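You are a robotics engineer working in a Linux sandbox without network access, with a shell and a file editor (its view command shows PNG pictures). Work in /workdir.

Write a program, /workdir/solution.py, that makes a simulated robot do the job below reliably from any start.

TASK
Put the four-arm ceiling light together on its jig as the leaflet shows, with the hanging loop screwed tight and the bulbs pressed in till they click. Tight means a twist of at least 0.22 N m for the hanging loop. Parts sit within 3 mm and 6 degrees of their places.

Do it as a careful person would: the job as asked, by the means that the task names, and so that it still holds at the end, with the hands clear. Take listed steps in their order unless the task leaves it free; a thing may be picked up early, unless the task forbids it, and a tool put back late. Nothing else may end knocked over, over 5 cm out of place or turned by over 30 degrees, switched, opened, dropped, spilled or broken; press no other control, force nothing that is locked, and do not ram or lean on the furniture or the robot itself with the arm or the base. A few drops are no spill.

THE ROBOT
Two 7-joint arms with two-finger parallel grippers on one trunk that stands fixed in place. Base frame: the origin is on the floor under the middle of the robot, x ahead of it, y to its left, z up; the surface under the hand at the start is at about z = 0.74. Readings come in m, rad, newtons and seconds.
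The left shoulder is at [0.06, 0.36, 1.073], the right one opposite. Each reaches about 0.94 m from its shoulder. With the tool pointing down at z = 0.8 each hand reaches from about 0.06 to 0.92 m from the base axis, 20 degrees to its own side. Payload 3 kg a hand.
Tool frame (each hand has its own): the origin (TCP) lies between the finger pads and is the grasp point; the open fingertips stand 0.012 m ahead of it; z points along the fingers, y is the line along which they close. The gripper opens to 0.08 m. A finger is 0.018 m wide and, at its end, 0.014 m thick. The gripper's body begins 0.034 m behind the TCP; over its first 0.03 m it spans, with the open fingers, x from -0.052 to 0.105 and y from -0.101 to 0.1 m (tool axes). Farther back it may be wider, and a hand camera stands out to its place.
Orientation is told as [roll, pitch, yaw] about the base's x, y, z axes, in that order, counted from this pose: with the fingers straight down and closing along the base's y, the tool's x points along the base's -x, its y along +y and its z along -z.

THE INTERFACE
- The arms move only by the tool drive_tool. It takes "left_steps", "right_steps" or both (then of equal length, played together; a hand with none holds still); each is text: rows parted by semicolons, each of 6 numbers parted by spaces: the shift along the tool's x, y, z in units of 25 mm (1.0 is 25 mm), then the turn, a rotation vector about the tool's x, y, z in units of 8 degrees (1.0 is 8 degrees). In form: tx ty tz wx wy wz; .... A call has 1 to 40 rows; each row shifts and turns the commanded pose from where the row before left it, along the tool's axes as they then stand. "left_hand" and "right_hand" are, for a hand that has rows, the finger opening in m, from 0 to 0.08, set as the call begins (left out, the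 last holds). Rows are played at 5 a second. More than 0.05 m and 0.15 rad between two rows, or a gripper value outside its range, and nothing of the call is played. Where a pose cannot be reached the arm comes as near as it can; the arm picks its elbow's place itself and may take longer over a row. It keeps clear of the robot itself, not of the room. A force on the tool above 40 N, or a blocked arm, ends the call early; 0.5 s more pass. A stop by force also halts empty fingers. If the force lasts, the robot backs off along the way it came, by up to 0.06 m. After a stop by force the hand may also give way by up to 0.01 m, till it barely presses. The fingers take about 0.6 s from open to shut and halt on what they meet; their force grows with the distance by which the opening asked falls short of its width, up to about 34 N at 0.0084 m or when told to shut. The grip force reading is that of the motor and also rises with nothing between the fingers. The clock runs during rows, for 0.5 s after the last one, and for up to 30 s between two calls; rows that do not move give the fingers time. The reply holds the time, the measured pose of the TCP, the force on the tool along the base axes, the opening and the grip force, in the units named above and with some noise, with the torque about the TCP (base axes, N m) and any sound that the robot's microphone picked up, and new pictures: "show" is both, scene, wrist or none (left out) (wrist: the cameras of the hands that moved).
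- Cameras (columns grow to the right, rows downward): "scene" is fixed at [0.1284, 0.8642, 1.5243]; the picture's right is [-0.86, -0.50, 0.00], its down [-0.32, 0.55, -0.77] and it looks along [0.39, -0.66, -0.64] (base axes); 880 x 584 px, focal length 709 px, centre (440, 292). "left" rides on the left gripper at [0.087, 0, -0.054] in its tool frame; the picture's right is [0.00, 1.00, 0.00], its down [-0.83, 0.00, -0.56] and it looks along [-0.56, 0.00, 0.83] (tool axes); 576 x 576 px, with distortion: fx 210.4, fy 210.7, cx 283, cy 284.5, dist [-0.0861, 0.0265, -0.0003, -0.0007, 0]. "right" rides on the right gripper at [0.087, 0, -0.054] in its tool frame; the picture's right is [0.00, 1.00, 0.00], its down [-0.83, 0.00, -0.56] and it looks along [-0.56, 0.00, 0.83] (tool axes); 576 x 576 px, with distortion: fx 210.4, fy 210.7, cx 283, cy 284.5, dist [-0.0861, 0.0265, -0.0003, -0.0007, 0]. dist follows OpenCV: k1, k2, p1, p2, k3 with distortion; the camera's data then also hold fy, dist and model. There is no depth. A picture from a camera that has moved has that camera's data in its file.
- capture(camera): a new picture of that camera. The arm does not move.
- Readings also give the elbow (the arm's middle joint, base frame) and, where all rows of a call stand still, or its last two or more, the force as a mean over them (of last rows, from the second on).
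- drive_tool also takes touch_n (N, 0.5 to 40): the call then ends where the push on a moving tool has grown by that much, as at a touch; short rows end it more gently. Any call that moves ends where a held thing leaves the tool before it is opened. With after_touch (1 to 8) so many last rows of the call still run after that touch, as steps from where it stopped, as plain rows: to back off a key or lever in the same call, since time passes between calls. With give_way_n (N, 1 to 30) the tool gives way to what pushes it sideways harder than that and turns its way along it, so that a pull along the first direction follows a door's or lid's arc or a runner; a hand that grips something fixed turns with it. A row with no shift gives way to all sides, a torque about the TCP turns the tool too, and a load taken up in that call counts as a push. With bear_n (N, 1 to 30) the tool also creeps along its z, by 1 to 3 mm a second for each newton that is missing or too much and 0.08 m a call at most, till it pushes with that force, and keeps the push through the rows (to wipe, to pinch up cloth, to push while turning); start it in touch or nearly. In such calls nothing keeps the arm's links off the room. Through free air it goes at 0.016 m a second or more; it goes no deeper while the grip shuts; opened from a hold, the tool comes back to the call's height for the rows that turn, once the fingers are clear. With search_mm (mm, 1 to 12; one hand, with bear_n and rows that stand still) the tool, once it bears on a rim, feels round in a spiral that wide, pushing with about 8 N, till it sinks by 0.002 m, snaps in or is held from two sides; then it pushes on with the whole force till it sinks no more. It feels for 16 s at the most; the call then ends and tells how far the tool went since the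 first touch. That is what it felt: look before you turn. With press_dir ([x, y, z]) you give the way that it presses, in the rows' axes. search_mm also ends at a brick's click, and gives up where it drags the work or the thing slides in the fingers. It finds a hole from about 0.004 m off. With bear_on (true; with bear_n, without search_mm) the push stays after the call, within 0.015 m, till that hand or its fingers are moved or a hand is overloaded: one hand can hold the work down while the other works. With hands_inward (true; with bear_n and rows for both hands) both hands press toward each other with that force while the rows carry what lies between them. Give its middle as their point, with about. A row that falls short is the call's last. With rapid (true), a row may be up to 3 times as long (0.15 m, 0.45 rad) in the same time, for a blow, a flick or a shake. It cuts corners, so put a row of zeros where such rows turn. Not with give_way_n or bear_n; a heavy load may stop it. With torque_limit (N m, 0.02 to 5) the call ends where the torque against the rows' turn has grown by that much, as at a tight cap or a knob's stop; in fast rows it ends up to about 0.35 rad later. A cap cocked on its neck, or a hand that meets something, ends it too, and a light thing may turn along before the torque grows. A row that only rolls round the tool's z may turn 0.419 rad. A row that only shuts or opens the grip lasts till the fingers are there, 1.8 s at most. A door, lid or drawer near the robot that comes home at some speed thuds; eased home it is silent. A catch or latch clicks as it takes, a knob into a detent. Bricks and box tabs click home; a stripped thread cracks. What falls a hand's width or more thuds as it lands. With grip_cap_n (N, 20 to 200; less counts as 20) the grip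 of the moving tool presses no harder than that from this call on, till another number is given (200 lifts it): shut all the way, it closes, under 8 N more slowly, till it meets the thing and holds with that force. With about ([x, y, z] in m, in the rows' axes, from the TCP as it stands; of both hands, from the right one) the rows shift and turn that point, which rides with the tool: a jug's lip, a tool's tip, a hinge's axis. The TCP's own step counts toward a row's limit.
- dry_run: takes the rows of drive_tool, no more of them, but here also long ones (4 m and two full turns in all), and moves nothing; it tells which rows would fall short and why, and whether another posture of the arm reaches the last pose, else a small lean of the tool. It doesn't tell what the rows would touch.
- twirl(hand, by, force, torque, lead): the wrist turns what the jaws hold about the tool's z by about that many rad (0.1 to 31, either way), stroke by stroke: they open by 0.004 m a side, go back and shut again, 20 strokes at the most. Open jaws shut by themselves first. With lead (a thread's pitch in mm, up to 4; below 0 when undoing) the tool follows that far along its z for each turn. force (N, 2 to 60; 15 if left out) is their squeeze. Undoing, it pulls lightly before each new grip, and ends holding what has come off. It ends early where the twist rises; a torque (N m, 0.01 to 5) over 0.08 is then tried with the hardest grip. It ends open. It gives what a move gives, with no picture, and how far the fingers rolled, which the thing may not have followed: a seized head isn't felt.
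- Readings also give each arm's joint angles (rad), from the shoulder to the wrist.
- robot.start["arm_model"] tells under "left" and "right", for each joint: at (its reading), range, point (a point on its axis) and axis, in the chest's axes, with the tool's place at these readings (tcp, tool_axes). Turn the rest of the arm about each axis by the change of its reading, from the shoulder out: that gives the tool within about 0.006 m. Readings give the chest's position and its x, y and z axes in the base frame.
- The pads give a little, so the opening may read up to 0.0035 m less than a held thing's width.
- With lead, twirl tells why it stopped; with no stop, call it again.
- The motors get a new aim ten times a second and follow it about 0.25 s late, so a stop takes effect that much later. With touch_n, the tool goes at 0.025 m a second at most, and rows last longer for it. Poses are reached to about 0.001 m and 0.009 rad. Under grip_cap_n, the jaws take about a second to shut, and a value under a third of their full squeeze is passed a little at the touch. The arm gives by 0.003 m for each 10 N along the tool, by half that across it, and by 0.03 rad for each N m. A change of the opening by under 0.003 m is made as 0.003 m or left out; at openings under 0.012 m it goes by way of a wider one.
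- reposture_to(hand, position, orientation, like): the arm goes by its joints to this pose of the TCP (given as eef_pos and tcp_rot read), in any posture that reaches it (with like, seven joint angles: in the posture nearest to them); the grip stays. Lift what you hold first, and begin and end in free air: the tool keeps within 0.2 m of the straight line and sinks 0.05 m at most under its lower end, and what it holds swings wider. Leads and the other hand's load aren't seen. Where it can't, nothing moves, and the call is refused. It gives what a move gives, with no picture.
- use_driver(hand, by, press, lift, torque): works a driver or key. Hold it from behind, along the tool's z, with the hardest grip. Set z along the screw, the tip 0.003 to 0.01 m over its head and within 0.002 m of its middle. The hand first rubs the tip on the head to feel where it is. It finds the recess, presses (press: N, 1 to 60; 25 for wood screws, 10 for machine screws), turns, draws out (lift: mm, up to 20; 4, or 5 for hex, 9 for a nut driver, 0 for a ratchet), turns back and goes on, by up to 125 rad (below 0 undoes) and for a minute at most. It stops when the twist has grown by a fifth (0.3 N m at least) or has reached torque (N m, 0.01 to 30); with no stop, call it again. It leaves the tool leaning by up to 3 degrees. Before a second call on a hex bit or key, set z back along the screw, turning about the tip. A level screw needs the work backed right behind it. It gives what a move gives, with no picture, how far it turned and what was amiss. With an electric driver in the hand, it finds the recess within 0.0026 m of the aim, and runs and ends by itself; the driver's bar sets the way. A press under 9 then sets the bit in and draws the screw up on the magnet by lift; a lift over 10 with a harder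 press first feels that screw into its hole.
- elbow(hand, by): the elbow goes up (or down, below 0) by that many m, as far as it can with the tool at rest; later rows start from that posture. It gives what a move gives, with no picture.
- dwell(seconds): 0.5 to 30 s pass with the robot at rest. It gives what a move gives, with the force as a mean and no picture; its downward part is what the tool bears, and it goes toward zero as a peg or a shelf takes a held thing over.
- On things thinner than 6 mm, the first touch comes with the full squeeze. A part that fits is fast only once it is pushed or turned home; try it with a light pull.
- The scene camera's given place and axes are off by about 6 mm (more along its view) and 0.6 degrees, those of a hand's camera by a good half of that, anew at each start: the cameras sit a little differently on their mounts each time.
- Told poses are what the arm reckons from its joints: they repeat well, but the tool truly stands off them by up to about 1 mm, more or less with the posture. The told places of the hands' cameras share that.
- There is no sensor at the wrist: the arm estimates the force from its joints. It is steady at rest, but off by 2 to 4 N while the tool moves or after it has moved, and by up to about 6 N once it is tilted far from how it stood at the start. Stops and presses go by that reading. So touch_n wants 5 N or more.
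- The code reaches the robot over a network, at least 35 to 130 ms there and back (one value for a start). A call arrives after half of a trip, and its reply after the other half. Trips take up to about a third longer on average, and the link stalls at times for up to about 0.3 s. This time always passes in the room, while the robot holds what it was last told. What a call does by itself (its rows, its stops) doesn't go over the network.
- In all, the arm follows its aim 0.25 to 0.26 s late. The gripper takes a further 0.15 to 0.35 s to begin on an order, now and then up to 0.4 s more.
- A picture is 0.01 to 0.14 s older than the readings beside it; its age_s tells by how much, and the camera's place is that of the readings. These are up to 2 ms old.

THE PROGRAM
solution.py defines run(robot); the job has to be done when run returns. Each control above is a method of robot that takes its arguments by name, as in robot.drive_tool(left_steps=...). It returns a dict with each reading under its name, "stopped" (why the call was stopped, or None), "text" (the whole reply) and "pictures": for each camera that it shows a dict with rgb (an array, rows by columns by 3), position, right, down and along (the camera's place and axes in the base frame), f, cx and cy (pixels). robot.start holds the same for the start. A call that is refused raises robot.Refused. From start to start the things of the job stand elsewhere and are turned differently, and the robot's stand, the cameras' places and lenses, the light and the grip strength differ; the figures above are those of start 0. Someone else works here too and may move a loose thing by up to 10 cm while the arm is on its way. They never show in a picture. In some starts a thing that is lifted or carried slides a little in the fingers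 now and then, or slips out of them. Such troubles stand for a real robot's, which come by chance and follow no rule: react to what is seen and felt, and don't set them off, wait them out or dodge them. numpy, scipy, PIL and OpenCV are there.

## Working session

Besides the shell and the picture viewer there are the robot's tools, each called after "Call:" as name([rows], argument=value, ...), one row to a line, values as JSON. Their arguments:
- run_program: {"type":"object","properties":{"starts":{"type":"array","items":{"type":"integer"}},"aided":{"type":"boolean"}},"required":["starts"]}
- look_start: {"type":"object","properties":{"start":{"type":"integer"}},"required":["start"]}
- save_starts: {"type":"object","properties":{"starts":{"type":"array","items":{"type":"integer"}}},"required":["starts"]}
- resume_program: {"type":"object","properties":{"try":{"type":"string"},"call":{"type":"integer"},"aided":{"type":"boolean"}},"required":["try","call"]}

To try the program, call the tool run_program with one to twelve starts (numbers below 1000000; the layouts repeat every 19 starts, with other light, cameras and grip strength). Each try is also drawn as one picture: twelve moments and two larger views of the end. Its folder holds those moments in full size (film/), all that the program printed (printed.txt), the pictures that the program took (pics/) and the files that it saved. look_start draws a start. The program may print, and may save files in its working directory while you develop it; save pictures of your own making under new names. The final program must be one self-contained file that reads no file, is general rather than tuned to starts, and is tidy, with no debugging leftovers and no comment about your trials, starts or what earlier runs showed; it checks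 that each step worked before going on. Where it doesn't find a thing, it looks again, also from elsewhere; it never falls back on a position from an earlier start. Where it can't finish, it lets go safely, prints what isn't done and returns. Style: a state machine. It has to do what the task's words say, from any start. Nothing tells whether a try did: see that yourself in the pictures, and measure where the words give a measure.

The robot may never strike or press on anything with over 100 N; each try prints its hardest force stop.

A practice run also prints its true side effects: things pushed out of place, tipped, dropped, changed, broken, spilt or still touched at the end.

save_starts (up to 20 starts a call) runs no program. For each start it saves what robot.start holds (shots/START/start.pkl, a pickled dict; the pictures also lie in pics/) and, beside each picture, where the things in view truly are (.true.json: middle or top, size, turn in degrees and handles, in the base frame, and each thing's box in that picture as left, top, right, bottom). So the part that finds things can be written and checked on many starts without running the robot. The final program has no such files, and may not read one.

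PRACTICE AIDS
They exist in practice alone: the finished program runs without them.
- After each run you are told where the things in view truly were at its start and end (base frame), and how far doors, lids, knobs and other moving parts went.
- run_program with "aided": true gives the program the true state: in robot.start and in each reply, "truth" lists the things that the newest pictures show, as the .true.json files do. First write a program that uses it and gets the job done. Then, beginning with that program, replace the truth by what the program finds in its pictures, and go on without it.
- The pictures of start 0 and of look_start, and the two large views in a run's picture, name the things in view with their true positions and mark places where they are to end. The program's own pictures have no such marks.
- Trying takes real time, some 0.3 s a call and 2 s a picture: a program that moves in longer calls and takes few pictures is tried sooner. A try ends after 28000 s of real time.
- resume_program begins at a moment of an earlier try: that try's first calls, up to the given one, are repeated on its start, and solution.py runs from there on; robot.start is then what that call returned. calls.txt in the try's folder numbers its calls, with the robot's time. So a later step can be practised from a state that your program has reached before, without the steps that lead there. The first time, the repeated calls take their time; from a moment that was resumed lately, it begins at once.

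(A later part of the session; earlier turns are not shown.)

```bash
cd /workdir; ls; ls src dev runs; cat src/a_head.py src/b_solids.py src/c_parts.py
```

```text
dev
pics
runs
shots
solution.py
src
start0
dev:
a.png
b.png
c.png
cal1.pkl
cal10.pkl
cal11.pkl
cal12.pkl
cal13.pkl
cal14.pkl
cal15.pkl
cal16.pkl
cal17.pkl
cal18.pkl
cal19.pkl
cal2.pkl
cal3.pkl
cal4.pkl
cal5.pkl
cal6.pkl
cal7.pkl
cal8.pkl
cal9.pkl
cam.py
dims.py
env.py
lib0.py
m0.png
m1.png
m2.png
m3.png
m4.png
mont.py
o1
o2
t1.py
t2.py
t3.py
t4.py
t5.py
truth.txt

runs:
002_start0
003_start0
004_start0
005_start1
005_start2
005_start3
006_start10
006_start11
006_start4
006_start5
006_start6
006_start7
006_start8
006_start9
007_start12
007_start13
007_start14
007_start15
007_start16
007_start17
007_start18
007_start19

src:
a_head.py
b_solids.py
c_parts.py
d_view.py
"""Puts the four-arm ceiling light together on its jig.

Order of the leaflet: arms, column, hanging loop, dishes, candle tubes, bulbs.

The hand cameras are calibrated on the grain of the bench.  Parts are found by
their colour and then measured by fitting their outlines to the pictures, on
the bench and again in the fingers.  Every grasp and move is checked against
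what was seen.  A state machine at the end of this file runs the job.

Lengths are in metres, except in the drawings of the parts (millimetres).
A pose is a 4 x 4 matrix in the base frame.
"""
import math

import cv2
import numpy as np
from scipy import ndimage
from scipy.optimize import least_squares
from scipy.spatial import cKDTree
from scipy.spatial.transform import Rotation

MM = 0.001
DEG = math.pi / 180
BENCH = 0.74
X, Y, Z = np.eye(3)
SIDES = ("left", "right")


# ---------------------------------------------------------------- geometry

def unit(v):
    return v / np.maximum(np.linalg.norm(v, axis=-1, keepdims=True), 1e-12)


def turn(vector):
    """Rotation matrix of a rotation vector."""
    return cv2.Rodrigues(np.asarray(vector, float))[0]


def turn_vector(rotation):
    return Rotation.from_matrix(rotation).as_rotvec()


def pose(position=(0, 0, 0), rotation=np.eye(3)):
    matrix = np.eye(4)
    matrix[:3, :3] = rotation
    matrix[:3, 3] = position
    return matrix


def inverse(matrix):
    back = matrix[:3, :3].T
    return pose(-back @ matrix[:3, 3], back)


def apply(matrix, points):
    return points @ matrix[:3, :3].T + matrix[:3, 3]


def shifted(matrix, by):
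    return pose(matrix[:3, 3] + by, matrix[:3, :3])


def turned_about(matrix, vector, pivot):
    rotation = turn(vector)
    return pose(pivot + rotation @ (matrix[:3, 3] - pivot), rotation @ matrix[:3, :3])


def angle_between(a, b):
    return math.atan2(np.linalg.norm(np.cross(a, b)), np.dot(a, b))


def turn_onto(a, b):
    """The shortest rotation vector that takes direction a to direction b."""
    return unit(np.cross(a, b)) * angle_between(a, b)


def wrap(angle):
    return (angle + math.pi) % (2 * math.pi) - math.pi


def heading(v):
    return math.atan2(v[1], v[0])


def level(angle):
    return np.array([math.cos(angle), math.sin(angle), 0.0])


def tool_rotation(yaw=0.0, pitch=0.0, roll=0.0):
    return turn(Z * yaw) @ turn(Y * pitch) @ turn(X * roll) @ np.diag([-1.0, 1.0, -1.0])


# ------------------------------------------------------------------ solids

class Lathe:
    """A solid turned about z.  Its section is a list of (radius, height),
    counter-clockwise; a third entry marks a corner that shows as a line."""

    CELL = 0.2 * MM

    def __init__(self, colour, *section):
        self.colour = colour
        self.section = np.array([p[:2] for p in section]) * MM
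        self.lines = self.section[[len(p) > 2 for p in section]]
        self.corner = np.array([0.0, self.section[:, 1].min() - 10 * MM])
        self.size = np.ceil((self.section.max(0) + 10 * MM - self.corner) / self.CELL).astype(int)
        grid = np.stack(np.meshgrid(*map(np.arange, self.size), indexing="ij"), -1)
        grid = (grid + 0.5) * self.CELL + self.corner
        near = np.full(self.size, np.inf)
        inside = np.zeros(self.size, bool)
        for a, b in self.segments():
            along = np.clip((grid - a) @ (b - a) / np.dot(b - a, b - a), 0, 1)
            near = np.minimum(near, np.linalg.norm(grid - a - along[..., None] * (b - a), axis=-1))
            if a[1] != b[1]:
                crossing = a[0] + (grid[..., 1] - a[1]) * (b[0] - a[0]) / (b[1] - a[1])
                inside ^= ((a[1] > grid[..., 1]) != (b[1] > grid[..., 1])) & (grid[..., 0] < crossing)
        self.table = np.where(inside, -near, near)

    def segments(self):
        pairs = zip(self.section, np.roll(self.section, -1, 0))
        return [(a, b) for a, b in pairs if a[0] > 0 or b[0] > 0]

    def distance(self, p):
        r = np.hypot(p[..., 0], p[..., 1]) / self.CELL
        z = (p[..., 2] - self.corner[1]) / self.CELL
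        i, j = np.minimum(r, self.size[0] - 1), np.clip(z, 0, self.size[1] - 1)
        return self.table[i.astype(int), j.astype(int)] + np.hypot(r - i, z - j) * self.CELL

    def surface(self, step):
        rings = [circle(*p, step)[0] for a, b in self.segments() for p in spaced(a, b, step)]
        return np.vstack(rings)

    def edges(self, eye, step):
        found = [circle(r, z, step) for r, z in self.lines]
        reach, bearing = max(math.hypot(eye[0], eye[1]), 1e-6), heading(eye)
        for a, b in self.segments():
            out, up = unit(np.array([b[1] - a[1], a[0] - b[0]]))
            cosine = (a[0] - up * (eye[2] - a[1]) / out) / reach if out > 0.2 else 2
            if abs(cosine) < 1:
                for side in (-1, 1):
                    radial = level(bearing + side * math.acos(cosine))
                    found.append(line(a[0] * radial + a[1] * Z, b[0] * radial + b[1] * Z, step))
        return found


class Block:
    """A box between two corners, turned about z by yaw."""

    def __init__(self, colour, low, high, yaw=0.0):
        self.colour = colour
        self.rotation = turn(Z * yaw)
        self.middle = (np.array(low) + high) / 2 * MM
        self.half = (np.array(high) - low) / 2 * MM

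    def distance(self, p):
        q = np.abs(p @ self.rotation - self.middle) - self.half
        return np.linalg.norm(np.maximum(q, 0), axis=-1) + np.minimum(q.max(-1), 0)

    def surface(self, step):
        ticks = [np.linspace(-1, 1, math.ceil(2 * h / step) + 1) for h in self.half]
        grid = np.stack(np.meshgrid(*ticks), -1).reshape(-1, 3)
        return (grid[np.abs(grid).max(1) == 1] * self.half + self.middle) @ self.rotation.T

    def edges(self, eye, step):
        found = []
        for axis in range(3):
            for signs in ((1, 1), (1, -1), (-1, 1), (-1, -1)):
                ends = [np.insert(signs, axis, s) * self.half + self.middle for s in (-1, 1)]
                found.append(line(*(np.array(ends) @ self.rotation.T), step))
        return found


class Ring:
    """A round wire ring that stands in the x-z plane."""

    def __init__(self, colour, height, radius, wire):
        self.colour = colour
        self.middle, self.radius, self.wire = Z * height * MM, radius * MM, wire * MM

    def distance(self, p):
        q = p - self.middle
        return np.hypot(np.hypot(q[..., 0], q[..., 2]) - self.radius, q[..., 1]) - self.wire

    def spokes(self, step):
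        return circle(self.radius, 0, step)[0][:, [0, 2, 1]] / self.radius

    def surface(self, step):
        out = self.spokes(step)
        return np.vstack([self.middle + out * (self.radius + self.wire * math.cos(a))
                          + Y * self.wire * math.sin(a) for a in np.arange(6) * math.pi / 3])

    def edges(self, eye, step):
        out = self.spokes(step)
        core = self.middle + out * self.radius
        radial, axial = ((eye - core) * out).sum(1), eye[1]
        spread = np.arccos(np.clip(self.wire / np.hypot(radial, axial), -1, 1))
        found = []
        for side in (-1, 1):
            angle = (np.arctan2(axial, radial) + side * spread)[:, None]
            normal = out * np.cos(angle) + Y * np.sin(angle)
            points = core + normal * self.wire
            found.append((points, unit(np.cross(normal, eye - points))))
        return found


def spaced(a, b, step):
    count = max(1, round(np.linalg.norm(b - a) / step))
    return a + ((np.arange(count) + 0.5) / count)[:, None] * (b - a)


def line(a, b, step):
    points = spaced(a, b, step)
    return points, np.tile(unit(b - a), (len(points), 1))


def circle(radius, height, step):
    count = max(8, round(2 * math.pi * radius / step))
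    a = np.arange(count) * 2 * math.pi / count
    return (np.c_[radius * np.cos(a), radius * np.sin(a), np.full(count, height)],
            np.c_[-np.sin(a), np.cos(a), np.zeros(count)])


class Shape:
    """A union of solids, less the cuts."""

    def __init__(self, *solids, cuts=()):
        self.solids, self.cuts = solids, cuts
        patches = [solid.surface(3 * MM) for solid in solids]
        colours = np.concatenate([[s.colour] * len(p) for s, p in zip(solids, patches)])
        points = np.vstack(patches)
        outer = np.abs(self.distance(points)) < 0.3 * MM
        self.points, self.colours = points[outer], colours[outer]
        self.middle = (self.points.min(0) + self.points.max(0)) / 2
        self.radius = np.linalg.norm(self.points - self.middle, axis=1).max() + MM

    def distance(self, p):
        near = np.min([solid.distance(p) for solid in self.solids], 0)
        for cut in self.cuts:
            near = np.maximum(near, -cut.distance(p))
        return near

    def hides(self, points, eye, margin=-0.25 * MM):
        """Which of the points this shape hides from the eye (all in its own frame)."""
        ray = unit(eye - points)
        closest = ((self.middle - points) * ray).sum(1)
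        miss = np.linalg.norm(points + closest[:, None] * ray - self.middle, axis=1)
        half = np.sqrt(np.maximum((self.radius + margin) ** 2 - miss ** 2, 0))
        gone = np.maximum(closest - half, 0.5 * MM)
        end = np.minimum(closest + half, np.linalg.norm(eye - points, axis=1))
        hidden = np.zeros(len(points), bool)
        going = np.flatnonzero(gone < end)
        while len(going):
            clear = self.distance(points[going] + gone[going, None] * ray[going]) - margin
            hidden[going] = clear < 0
            gone[going] += np.maximum(clear, 1.2 * MM)
            going = going[(clear >= 0) & (gone[going] < end[going])]
        return hidden

    def outline(self, eye, step):
        """Points and directions of the lines that an eye sees of the shape."""
        found = [e for solid in (*self.solids, *self.cuts) for e in solid.edges(eye, step)]
        points, tangents = (np.vstack(column) for column in zip(*found))
        outer = np.abs(self.distance(points)) < 0.2 * MM
        points, tangents = points[outer], tangents[outer]
        seen = ~self.hides(points, eye)
        return points[seen], tangents[seen]


# --------------------------------------------------- drawings of the parts

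LINE = "line"
QUARTERS = [k * math.pi / 2 for k in range(4)]

JIG = Shape(
    Lathe("brass", (0, 25), (38, 25), (38, 58.8, LINE), (3.9, 58.8), (3.9, 155.2, LINE), (0, 155.2)),
    Lathe("wood", (0, 0), (46, 0), (46, 25, LINE), (0, 25)),
    *[Block("wood", (101, -14, -1), (129, 14, 35), a) for a in QUARTERS],
    *[Block("wood", (0, -14, -1), (105, 14, 9), a) for a in QUARTERS],
    cuts=[Block("brass", (13.9, -5.1, 48), (38, 5.1, 58.8), a) for a in QUARTERS]
    + [Block("brass", (14.2, -4.8, 48.3), (40, 4.8, 60), a) for a in QUARTERS])

ARM = Shape(
    Block("brass", (-100.5, -4.5, 13.2), (0, 4.5, 24.2)),
    Block("brass", (-100.5, -4.5, 0), (-88.6, 4.5, 14)),
    Lathe("brass", (0, 0), (10.7, 0, LINE), (6, 6), (8.8, 10), (8.8, 23), (12.9, 26), (12.9, 29, LINE), (0, 29)),
    Lathe("black", (0, 28), (8.45, 28), (8.45, 73.8), (7.3, 75), (6.1, 75, LINE), (5.4, 73.5), (5.4, 63), (0, 63)))

COLUMN = Shape(
    Lathe("brass", (4.4, 0), (38, 0), (38, 3, LINE), (14, 11), (8.5, 16), (11.5, 20), (15.8, 32), (16.8, 42),
          (12.5, 56), (8.2, 70), (12, 79), (12, 85, LINE), (4.4, 85, LINE)))

LOOP = Shape(
    Lathe("brass", (0, 12), (4.3, 12), (4.3, 0, LINE), (10.45, 0, LINE), (10.45, 13, LINE), (6.5, 18.8), (0, 18.8)),
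    Ring("brass", 31.7, 13.5, 2.6))

DISH = Shape(
    Lathe("glass", (9.15, 0, LINE), (18, 0), (28.7, 6), (28.7, 14.3, LINE), (26, 14.3, LINE), (25.5, 8), (17, 4),
          (9.15, 4, LINE)))

TUBE = Shape(Lathe("cream", (9.4, 0, LINE), (11.75, 0, LINE), (11.75, 41.2, LINE), (9.4, 41.2, LINE)))

BULB = Shape(
    Lathe("steel", (0, 0), (4.9, 0, LINE), (4.9, 11), (0, 11)),
    Lathe("white", (0, 10), (5.4, 10), (10.2, 15), (12.45, 22), (12.3, 30), (9.7, 41), (5.7, 50), (1.9, 56), (0, 56.5)))

SOCKET_RADIUS = 115 * MM    # from the rod to a socket of the finished light
POST_TOP = 35 * MM          # heights on the jig, over the bench
HUB_TOP = 59 * MM
ROD_TIP = 155 * MM
CUP_TOP = 29 * MM           # heights on an arm, over its foot
SOCKET_TOP = 75 * MM


def finger_blocks(opening):
    """Boxes (middle, half size) round both fingers, in the tool frame."""
    gap = opening / 2
    return [(np.array([0, side * (gap + (inner + outer) / 2), (back + front) / 2]),
             np.array([half, (outer - inner) / 2, (front - back) / 2]))
            for side in (-1, 1)
            for half, inner, outer, back, front in ((0.009, 0.0, 0.0145, -0.007, 0.012),
                                                    (0.010, 0.003, 0.021, -0.020, -0.007),
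                                                    (0.011, 0.003, 0.027, -0.036, -0.020))]


CORNERS = np.array([[i, j, k] for i in (-1, 1) for j in (-1, 1) for k in (-1, 1)])
```

```bash
cd /workdir; cat src/d_view.py; cat dev/env.py; cat dev/dims.py; cat dev/lib0.py
```

```text
# ---------------------------------------------------------------- pictures

def sigmoid(x):
    return 0.5 + 0.5 * np.tanh(0.5 * x)


def blur(image, sigma):
    return cv2.GaussianBlur(image, (0, 0), sigma)


def sample(image, uv, how=cv2.INTER_LINEAR):
    """The image at any array of (column, row) positions."""
    flat = uv.reshape(-1, 2).astype(np.float32)
    padded = np.zeros((len(flat) // 1024 + 1, 1024, 2), np.float32)
    padded.reshape(-1, 2)[:len(flat)] = flat
    values = cv2.remap(image, padded, None, how, borderMode=cv2.BORDER_CONSTANT)
    return values.reshape(-1, *image.shape[2:])[:len(flat)].reshape(*uv.shape[:-1], *image.shape[2:])


class View:
    """One picture of a hand camera, with the pose of the tool at that time."""

    def __init__(self, picture, tool, opening, mount):
        self.rgb = np.asarray(picture["rgb"], np.uint8)
        left, _, right = np.linalg.svd(np.array([picture[k] for k in ("right", "down", "along")]).T)
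        self.told = pose(picture["position"], left @ right)
        self.focal = np.array([picture["f"], picture.get("fy", picture["f"])])
        self.centre = np.array([picture["cx"], picture["cy"]])
        self.lens = np.array(picture.get("dist", np.zeros(5)), float)
        self.tool, self.opening = tool, opening
        self.remount(mount)

    def remount(self, mount):
        """Corrects the camera's told place by the calibration of its mount."""
        self.frame = self.told @ mount
        self.eye = self.frame[:3, 3]
        self.clear = self.past_the_hand()
        self.cached_colours = None

    def project(self, points):
        q = (points - self.eye.astype(points.dtype)) @ self.frame[:3, :3].astype(points.dtype)
        depth = np.maximum(q[..., 2], 1e-3)
        x, y = q[..., 0] / depth, q[..., 1] / depth
        k1, k2, p1, p2, k3 = self.lens.tolist()
        r2 = np.minimum(x * x + y * y, 6)
        gain = 1 + r2 * (k1 + r2 * (k2 + r2 * k3))
        u = x * gain + 2 * p1 * x * y + p2 * (r2 + 2 * x * x)
        v = y * gain + 2 * p2 * x * y + p1 * (r2 + 2 * y * y)
        return np.stack([u * float(self.focal[0]) + float(self.centre[0]),
                         v * float(self.focal[1]) + float(self.centre[1])], -1)

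    def rays(self, uv):
        camera = np.array([[self.focal[0], 0, self.centre[0]], [0, self.focal[1], self.centre[1]], [0, 0, 1]])
        flat = cv2.undistortPointsIter(uv.reshape(-1, 1, 2).astype(float), camera, self.lens, None, None,
                                       (cv2.TERM_CRITERIA_COUNT, 25, 0))[:, 0]
        return unit(np.c_[flat, np.ones(len(flat))] @ self.frame[:3, :3].T).reshape(*uv.shape[:-1], 3)

    def past_the_hand(self):
        """Mask of the pixels that the hand itself leaves free, and of those below its body."""
        height, width = self.rgb.shape[:2]
        edge = self.project(apply(self.tool, np.array([[0.027, y, -0.031] for y in np.linspace(-0.1, 0.1, 21)])))
        body = np.zeros((height, width), np.uint8)
        cv2.fillPoly(body, [np.int32(np.vstack([edge, [[2 * width, 2 * height], [-width, 2 * height]]]))], 1)
        body[:2], body[:, :2], body[:, -2:] = 1, 1, 1
        fingers = body.copy()
        for middle, half in finger_blocks(self.opening):
            corners = self.project(apply(self.tool, middle + CORNERS * (half + 1.5 * MM)))
            cv2.fillConvexPoly(fingers, cv2.convexHull(np.int32(np.round(corners))), 1)
        self.past_body = 1 - body
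        return 1 - fingers

    def shows(self, uv):
        return sample(self.clear, uv, cv2.INTER_NEAREST) > 0

    def against_bench(self):
        """Brightness, redness and yellowness of each pixel against the bare bench round it."""
        logs = np.log(blur(self.rgb.astype(np.float32), 0.7) + 6)
        red, green, blue = cv2.split(logs)
        tones = cv2.merge([(red + green) / 2, red - green, green - blue])
        small = np.ascontiguousarray(tones[2::4, 2::4])
        rows, columns = np.mgrid[2:tones.shape[0]:4, 2:tones.shape[1]:4]
        ray = self.rays(np.stack([columns, rows], -1))
        spot = self.eye + ray * ((BENCH - self.eye[2]) / np.minimum(ray[..., 2], -1e-3))[..., None]
        over = (self.clear[2::4, 2::4] > 0) & (np.abs(spot[..., 0] - 0.62) < 0.34) & (np.abs(spot[..., 1]) < 0.7)
        wooden = over & (small[..., 1] + small[..., 2] > 0.3)
        known = small[wooden] if wooden.sum() > 50 else small.reshape(-1, 3)
        usual = np.median(known[known[:, 0] >= np.percentile(known[:, 0], 30)], 0)
        bench = np.broadcast_to(usual, small.shape)
        for _ in range(3):
            off = (small - bench) / np.float32([0.45, 0.05, 0.08])
            weight = np.exp(-0.5 * (off * off).sum(-1, keepdims=True)) * self.clear[2::4, 2::4, None]
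            bench = (blur(small * weight, 7) + 0.02 * usual) / (blur(weight, 7)[..., None] + 0.02)
        return tones - cv2.resize(bench, tones.shape[1::-1])


def calibrate(views):
    """Where a hand camera truly sits on its mount, and the height of the bench.

    Specks of the bench must fall on the same spot in all views."""
    told = np.array([view.told for view in views])

    def mount_of(x):
        return pose(x[:3], turn(x[3:6]))

    def on_bench(x, which, rays):
        frames = (told @ mount_of(x))[which]
        down = np.einsum("nij,nj->ni", frames[:, :3, :3], rays)
        return frames[:, :2, 3] + down[:, :2] * ((x[6] - frames[:, 2, 3]) / down[:, 2])[:, None]

    x = np.r_[np.zeros(6), BENCH]
    for cell, reach in ((1.5 * MM, 18), (1.0 * MM, 4)):
        first, second, rays, partners = matched_specks(views, x[6], cell, reach)
        if len(first) < 40:
            return None

        def misfit(x):
            gaps = on_bench(x, first, rays) - on_bench(x, second, partners)
            return np.r_[gaps.ravel(), 0.3 * (x[6] - BENCH), 0.03 * x[:6]] / MM

        for scale in (4, 1.2, 0.4):
            x = least_squares(misfit, x, loss="cauchy", f_scale=scale, x_scale=MM).x
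        for view in views:
            view.remount(mount_of(x))
    return (mount_of(x), x[6]) if np.median(np.abs(misfit(x))) < 0.8 else None


def matched_specks(views, height, cell, reach, half=8):
    """Pairs of views, with their rays (camera axes) to the same speck of the bench."""
    grid = np.stack(np.meshgrid(np.arange(0.25, 1.0, cell), np.arange(-0.7, 0.7, cell), [height], indexing="ij"), -1)
    grid = grid[:, :, 0].astype(np.float32)
    maps = []
    for view in views:
        uv = view.project(grid)
        tones = sample(view.against_bench(), uv, cv2.INTER_CUBIC)
        soft = blur(tones, 2 * MM / cell)
        steep = np.hypot(grid[..., 0] - view.eye[0], grid[..., 1] - view.eye[1]) < 1.35 * (view.eye[2] - height)
        bare = steep & view.shows(uv) & view.shows(uv + [0, 15])
        bare &= (soft[..., 0] > -0.6) & (np.abs(soft[..., 1]) < 0.06) & (np.abs(soft[..., 2]) < 0.14)
        grain = blur(tones[..., 0], 1.2 * MM / cell) - blur(tones[..., 0], 4 * MM / cell)
        maps.append((grain, cv2.erode(bare.astype(np.uint8), np.ones((2 * half + 5,) * 2))))
    pairs, span = [], half + reach
    for i, (grain, bare) in enumerate(maps):
        inner = np.pad(bare[span:-span, span:-span], span)
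        specks = cv2.goodFeaturesToTrack(grain, 60, 0.02, 12, mask=inner, blockSize=7)
        for c, r in ([] if specks is None else specks[:, 0].astype(int)):
            patch = grain[r - half:r + half + 1, c - half:c + half + 1]
            for j, (other, other_bare) in enumerate(maps):
                if j == i or not other_bare[r, c]:
                    continue
                area = other[r - span:r + span + 1, c - span:c + span + 1]
                peak = sharp_peak(cv2.matchTemplate(area, patch, cv2.TM_CCOEFF_NORMED))
                if peak is not None:
                    spots = grid[r, c], grid[r, c] + np.r_[(peak - reach) * cell, 0]
                    pairs.append((i, j, *[apply(inverse(views[k].frame), p) for k, p in zip((i, j), spots)]))
    return [np.array(column) for column in zip(*pairs)] if pairs else [[]] * 4


def sharp_peak(score):
    """Row and column, to a fraction, of a match that is good and sharp in both directions."""
    r, c = np.unravel_index(score.argmax(), score.shape)
    if score[r, c] < 0.75 or min(r, c) == 0 or max(r, c) == len(score) - 1:
        return None
    s = score[r - 1:r + 2, c - 1:c + 2].astype(float)
    cross = (s[2, 2] + s[0, 0] - s[2, 0] - s[0, 2]) / 4
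    bend = -np.array([[s[2, 1] + s[0, 1] - 2 * s[1, 1], cross], [cross, s[1, 2] + s[1, 0] - 2 * s[1, 1]]])
    if np.linalg.eigvalsh(bend)[0] < 0.02:
        return None
    return np.linalg.solve(bend, [(s[2, 1] - s[0, 1]) / 2, (s[1, 2] - s[1, 0]) / 2]) + [r, c]
import glob,pickle,time,sys,os,json
for _f in sorted(glob.glob('/workdir/src/[a-y]_*.py')): exec(compile(open(_f).read(),_f,'exec'))
from PIL import Image,ImageDraw
np.set_printoptions(precision=2,suppress=True,linewidth=200)
def tool_of(r,side):
    a=r[side+'_tcp_rot'];return pose(r[side+'_eef_pos'],tool_rotation(a[2],a[1],a[0]))
def survey(n,cal=True):
    st,o=pickle.load(open(glob.glob(f'/workdir/runs/00[567]_start{n}/survey.pkl')[0],'rb'))
    cf=f'/workdir/dev/cal{n}.pkl';C=pickle.load(open(cf,'rb')) if cal and os.path.exists(cf) else {}
    vs={s:[View(r['pictures'][s],tool_of(r,s),r[s+'_width'],C[s][0] if C else np.eye(4)) for r in o if r['side']==s] for s in SIDES}
    T={}
    for r in [st]+o:
        for t in r['truth']:T[(t['name'],tuple(np.round(t['centre'],2)))]=t
    return st,vs,list(T.values())
def truth_pose(t):
    c=np.array(t['centre']);y=t['yaw']*DEG;k=t['name'].split()[1]
    if k=='arm':return k,pose(np.r_[(c+level(y)*0.04375)[:2],BENCH],turn(Z*y))
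    if k=='bulb':
        R=turn(Z*(y+math.pi/2))@turn(Y*t['tilt']*DEG);return k,pose(c-R[:,2]*.028,R)
    return k,pose(np.r_[c[:2],BENCH])
def sheet(ims,out='/workdir/dev/a.png',W=1750):
    x=y=h=0;pos=[];ims=[Image.fromarray(i) if isinstance(i,np.ndarray) else i for i in ims]
    for i in ims:
        if x+i.width>W:x=0;y+=h;h=0
        pos.append((x,y));x+=i.width+4;h=max(h,i.height+4)
    im=Image.new('RGB',(W,y+h))
    for i,p in zip(ims,pos):im.paste(i,p)
    im.save(out)
import sys
exec(open('/workdir/src/a_head.py').read());exec(open('/workdir/src/b_solids.py').read())
from t3 import get,sheet,V,load
from PIL import Image,ImageDraw
np.set_printoptions(precision=2,suppress=True,linewidth=200)
L='line'
def jig(R=38,top=57.5,bot=30,w=5,r0=14,r1=27,fl=10,rod=4,tip=156,post0=103,post1=129,pw=13,ph=33,ped=45,leg=8):
    return Shape(Lathe('brass',(0,bot),(R,bot,L),(R,top,L),(rod,top,L),(rod,tip,L),(0,tip)),
      Lathe('wood',(0,0),(ped,0,L),(ped,bot,L),(0,bot)),
      *[Block('wood',(post0,-pw,0),(post1,pw,ph),k*math.pi/2) for k in range(4)],
      *[Block('wood',(0,-pw,0),(post1,pw,leg),k*math.pi/2) for k in range(4)],
      cuts=[Block('brass',(r0,-w,top-fl),(R,w,top),k*math.pi/2) for k in range(4)]+[Block('brass',(r0,-w,top-fl-14),(r1,w,top+1),k*math.pi/2) for k in range(4)]+[Block('brass',(r0,-w,top-fl),(R+1,w,top+1),k*math.pi/2) for k in range(4)])
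def arm(x0=-101,x1=-89,w=4.5,b0=14,b1=24,rf=10,rn=6,zn=6,rs=9,zs=9,rc=13,zc0=25,zc=27,r=8.5,top=75,ri=5.5,ch=1.2):
    return Shape(Block('brass',(x0,-w,b0),(0,w,b1)),Block('brass',(x0,-w,0),(x1,w,b0+.01)),
      Lathe('brass',(0,0),(rf,0,L),(rn,zn),(rs,zs),(rs,zc0-2),(rc,zc0,L),(rc,zc,L),(0,zc)),
      Lathe('black',(0,zc-1),(r,zc-1),(r,top-ch),(r-ch,top,L),(ri,top,L),(ri,top-12),(0,top-12)))
def column(R=38,z0=2,r1=9,z1=12,r2=11,z2=20,r3=15,z3=32,r4=15.5,z4=42,r5=12,z5=56,r6=8.5,z6=70,rt=12,zt=77,top=85,ri=4.5):
    return Shape(Lathe('brass',(ri,0),(R,0),(R,z0,L),(r1,z1),(r2,z2),(r3,z3),(r4,z4),(r5,z5),(r6,z6),(rt,zt),(rt,top,L),(ri,top,L)))
def loop(r=11,h=15,r2=6,h2=18,zc=32,R=13,w=3,ri=4):
    return Shape(Lathe('brass',(0,12),(ri,12),(ri,0,L),(r,0,L),(r,h,L),(r2,h2),(0,h2)),Ring('brass',zc,R,w))
def dish(ri=9.2,rb=18,R=29,zb=6,top=14,Ri=27,zf=3):
    return Shape(Lathe('glass',(ri,0),(rb,0),(R,zb,L),(R,top,L),(Ri,top,L),(Ri,zb+1),(rb,zf),(ri,zf,L)))
def tube(R=12,ri=9.2,top=41):
    return Shape(Lathe('cream',(ri,0),(R,0,L),(R,top,L),(ri,top,L)))
def bulb(rc=4.5,zc=10,r0=6,r1=10.5,r2=12.5,r3=12,r4=9,r5=5.5,r6=2,top=56):
    return Shape(Lathe('steel',(0,0),(rc,0,L),(rc,zc+1),(0,zc+1)),Lathe('white',(0,zc),(r0,zc),(r1,15),(r2,22),(r3,30),(r4,41),(r5,50),(r6,top),(0,top)))
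def search(v,uv,n,rad):
    s=np.arange(-rad-1,rad+1.01,0.25);t=np.c_[-n[:,1],n[:,0]]
    prof=0
    for k in(-1,0,1):
        P=(uv[:,None]+s[None,:,None]*n[:,None]+k*.8*t[:,None]).astype(np.float32)
        prof=prof+cv2.remap(v.p['rgb'].astype(np.float32),P[...,0],P[...,1],cv2.INTER_CUBIC)/3
    g=np.linalg.norm(prof[:,4:]-prof[:,:-4],axis=-1);s=s[2:-2]
    pk=(g[:,1:-1]>=g[:,:-2])&(g[:,1:-1]>g[:,2:])
    off=s[1:-1]+0.25*0.5*(g[:,:-2]-g[:,2:])/np.minimum(g[:,:-2]+g[:,2:]-2*g[:,1:-1],-1e-6)
    g=g[:,1:-1];st=pk*g*g/(g*g+14**2)
    sc=st*np.exp(-.5*(off/(rad*.6))**2);k=sc.argmax(1);i=np.arange(len(k))
    return off[i,k],st[i,k]
def fit(fn,items,free,dof='xy',rads=(4,3,2,2,1.5,1.5),**kw):
    import inspect
    P={k:p.default for k,p in inspect.signature(fn).parameters.items()};P.update(kw)
    for it,rad in enumerate(rads):
        fr=free if it>0 else []
        S=fn(**P);D=[fn(**{**P,k:P[k]+0.05}) for k in fr]
        rows=[];res=[];W=[];nd=len(dof)
        def mv(T,d,e):
            c=apply(T,S.middle)
            if d in 'xyz':return shifted(T,np.eye(3)['xyz'.index(d)]*e*MM)
            if d=='t':return turned_about(T,unit(np.cross(Z,T[:3,2]))*e*.02,c)
            if d=='s':return turned_about(T,T[:3,2]*e*.02,c)
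            return turned_about(T,np.eye(3)['abc'.index(d)]*e*.02,c)
        for j,(T,vs) in enumerate(items):
            for v in vs:
                eye=apply(inverse(T),v.c);step=1.2*MM
                p,t=S.outline(eye,step);uv=v.proj(apply(T,p));d=v.proj(apply(T,p+t*1e-4))-uv
                n=unit(np.c_[d[:,1],-d[:,0]]);ok=(uv[:,1]<430)&(uv.min(1)>3)&(uv[:,0]<572)
                off,st=search(v,uv,n,rad);J=np.zeros((len(p),len(fr)+nd*len(items)))
                for k,Sd in enumerate(D):
                    q=np.vstack([e[0] for so in (*Sd.solids,*Sd.cuts) for e in so.edges(eye,step)])
                    dd,ii=cKDTree(q).query(p);J[:,k]=((v.proj(apply(T,q[ii]))-uv)*n).sum(1)/0.05*(dd<0.3*MM)
                for k,dn in enumerate(dof):
                    J[:,len(fr)+j*nd+k]=((v.proj(apply(mv(T,dn,.05),p))-uv)*n).sum(1)/.05
                rows.append(J[ok]);res.append(off[ok]);W.append(st[ok])
        J=np.vstack(rows);r=np.concatenate(res);W=np.concatenate(W);x=np.zeros(J.shape[1])
        for _ in range(6):
            w=W/(1+((r-J@x)/(rad*.3))**2);Hs=J.T@(J*w[:,None])+np.eye(len(x))*1.0;x=np.linalg.solve(Hs,J.T@(w*r))
        for k,n in enumerate(fr):P[n]+=x[k]
        for j,itx in enumerate(items):
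            for k,dn in enumerate(dof):itx[0]=mv(itx[0],dn,x[len(fr)+j*nd+k])
    sd=np.sqrt(np.diag(np.linalg.inv(Hs)))*.5
    print(fn.__name__,', '.join(f'{k}={P[k]:.2f}±{sd[i]:.2f}' for i,k in enumerate(free)),'medres',round(np.median(abs(r[W>.3])),2))
    for T,_ in items:print('   ',T[:3,3]*1000,'yaw',round(heading(T[:3,0])/DEG,2),'tilt',round(angle_between(T[:3,2],Z)/DEG,2))
    return fn(**P)
def overlay(S,T,v,size=430):
    p,t=S.outline(apply(inverse(T),v.c),1.0*MM);uv=v.proj(apply(T,p))
    lo=np.clip(uv.min(0)-5,0,575);hi=np.clip(uv.max(0)+5,0,575);z=size/max(hi-lo)
    M=np.array([[z,0,-lo[0]*z],[0,z,-lo[1]*z]]);im=cv2.warpAffine(v.p['rgb'],M,tuple(((hi-lo)*z).astype(int)),flags=cv2.INTER_CUBIC)
    for u in (uv-lo)*z:cv2.circle(im,tuple(np.round(u).astype(int)),1,(0,255,255),-1)
    return Image.fromarray(im).rotate(180)
def G(side,*n):return [get('%03d_%s'%(k,side)) for k in n]
def at(x,y,yaw=0,z=0.7403):return pose([x,y,z],turn(Z*yaw*DEG))
if __name__=='__main__':
    ims=[]
    def go(fn,items,free,dof,size=430,**kw):
        S=fit(fn,items,free.split(),dof,**kw)
        for T,vs in items:
            for v in vs:ims.append(overlay(S,T,v,size))
    if sys.argv[1]=='a':
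        go(jig,[[at(0.7005,0.1295,45),G('left',2,5,7,10,13)]],'R top bot w r0 r1 fl rod tip post0 post1 pw ph ped leg','xyc',size=570,rads=(5,4,4,3,3,2,2,1.5,1.5))
        e=level(-141*DEG)*0.0435
        go(arm,[[at(.613+e[0],.561+e[1],-141),G('left',27,30,33,21)]],'x0 x1 w b0 b1 rf rs rc zc r top ri','xyc')
    else:
        go(column,[[at(.695,.382),G('left',36,38,27,25)]],'R z0 r1 r2 r3 r4 r5 r6 rt zt top ri','xy')
        go(dish,[[at(.56,-.206,z=.741),G('right',43,45,48,51)]],'ri R zb top Ri zf','xy')
        go(tube,[[at(.575,-.275,z=.741),G('right',43,45,48,51)]],'R ri top','xy')
        R=turn(Z*10*DEG)@turn(Y*-89*DEG)
        go(bulb,[[pose(np.array([.718,-.186,.7535])-R[:,2]*.028,R),G('right',53,56,59,61)]],'rc r0 r1 r2 r3 r4 r5 r6 top','xyzct')
        c=[]
        from cam import onz
        v=get('018_left')
        def hit(v,u,w,z):
            r=v.und(np.array([[u,w]]))[0]@v.A.T;return v.c+r*(z-v.c[2])/r[2]
        ring=hit(v,108+360-326/1.6,60+340-(1321-1088)/1.6,0.746);boss=hit(v,108+360-262/1.6,60+340-(1283-1088)/1.6,0.752)
        a=unit(ring-boss);y=unit(np.cross(a,np.cross(Z,a)));R=np.c_[np.cross(y,a),y,a]
        print(ring,boss)
        go(loop,[[pose(ring-a*.032,R),G('left',16,18,21,25,30)]],'r h r2 h2 zc R w ri','xyzcts',rads=(6,5,4,3,3,2,2,1.5,1.5))
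    sheet(ims)
import numpy as np, math
from scipy.spatial.transform import Rotation as Rot
R0=np.diag([-1.,1.,-1.])
def rpy(r=0,p=0,y=0): return Rot.from_euler('xyz',[r,p,y]).as_matrix()@R0
def rpyd(r=0,p=0,y=0): return rpy(*np.radians([r,p,y]))
class H:
    def __init__(s,robot,side):
        s.r=robot;s.s=side;s.last=robot.start
    def pose(s):
        return np.array(s.last[s.s+'_eef_pos']),rpy(*s.last[s.s+'_tcp_rot'])
    def rows(s,pts,v=0.03,w=0.12):
        p,R=s.pose();out=[]
        for q,Q in pts:
            q=np.array(q,float);Q=R if Q is None else Q
            rv=Rot.from_matrix(R.T@Q).as_rotvec()
            n=max(1,math.ceil(max(np.linalg.norm(q-p)/v,np.linalg.norm(rv)/w)))
            for i in range(n):
                Ri=R@Rot.from_rotvec(rv*i/n).as_matrix()
                out.append(np.r_[Ri.T@(q-p)/n/0.025,rv/n/math.radians(8)])
            p,R=q,Q
        return out
    def play(s,rows,grip=None,**kw):
        for i in range(0,len(rows),40):
            a={s.s+'_steps':';'.join(' '.join('%.5f'%x for x in r) for r in rows[i:i+40])}
            if grip is not None:a[s.s+'_hand']=grip
            s.last=s.r.drive_tool(**a,**kw)
        return s.last
    def go(s,p,R=None,v=0.03,w=0.12,grip=None,**kw):
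        return s.play(s.rows([(p,R)],v,w),grip,**kw)
    def still(s,n=1,grip=None,**kw):
        return s.play([np.zeros(6)]*n,grip,**kw)
    def say(s,tag=''):
        l=s.last;k=s.s
        print(tag,'t',l['time'],l[k+'_eef_pos'],np.round(np.degrees(l[k+'_tcp_rot']),2),'F',l[k+'_wrist_force'],'T',l[k+'_torque'],'w',l[k+'_width'],l[k+'_gripper_force'],'stop',l['stopped'])
```

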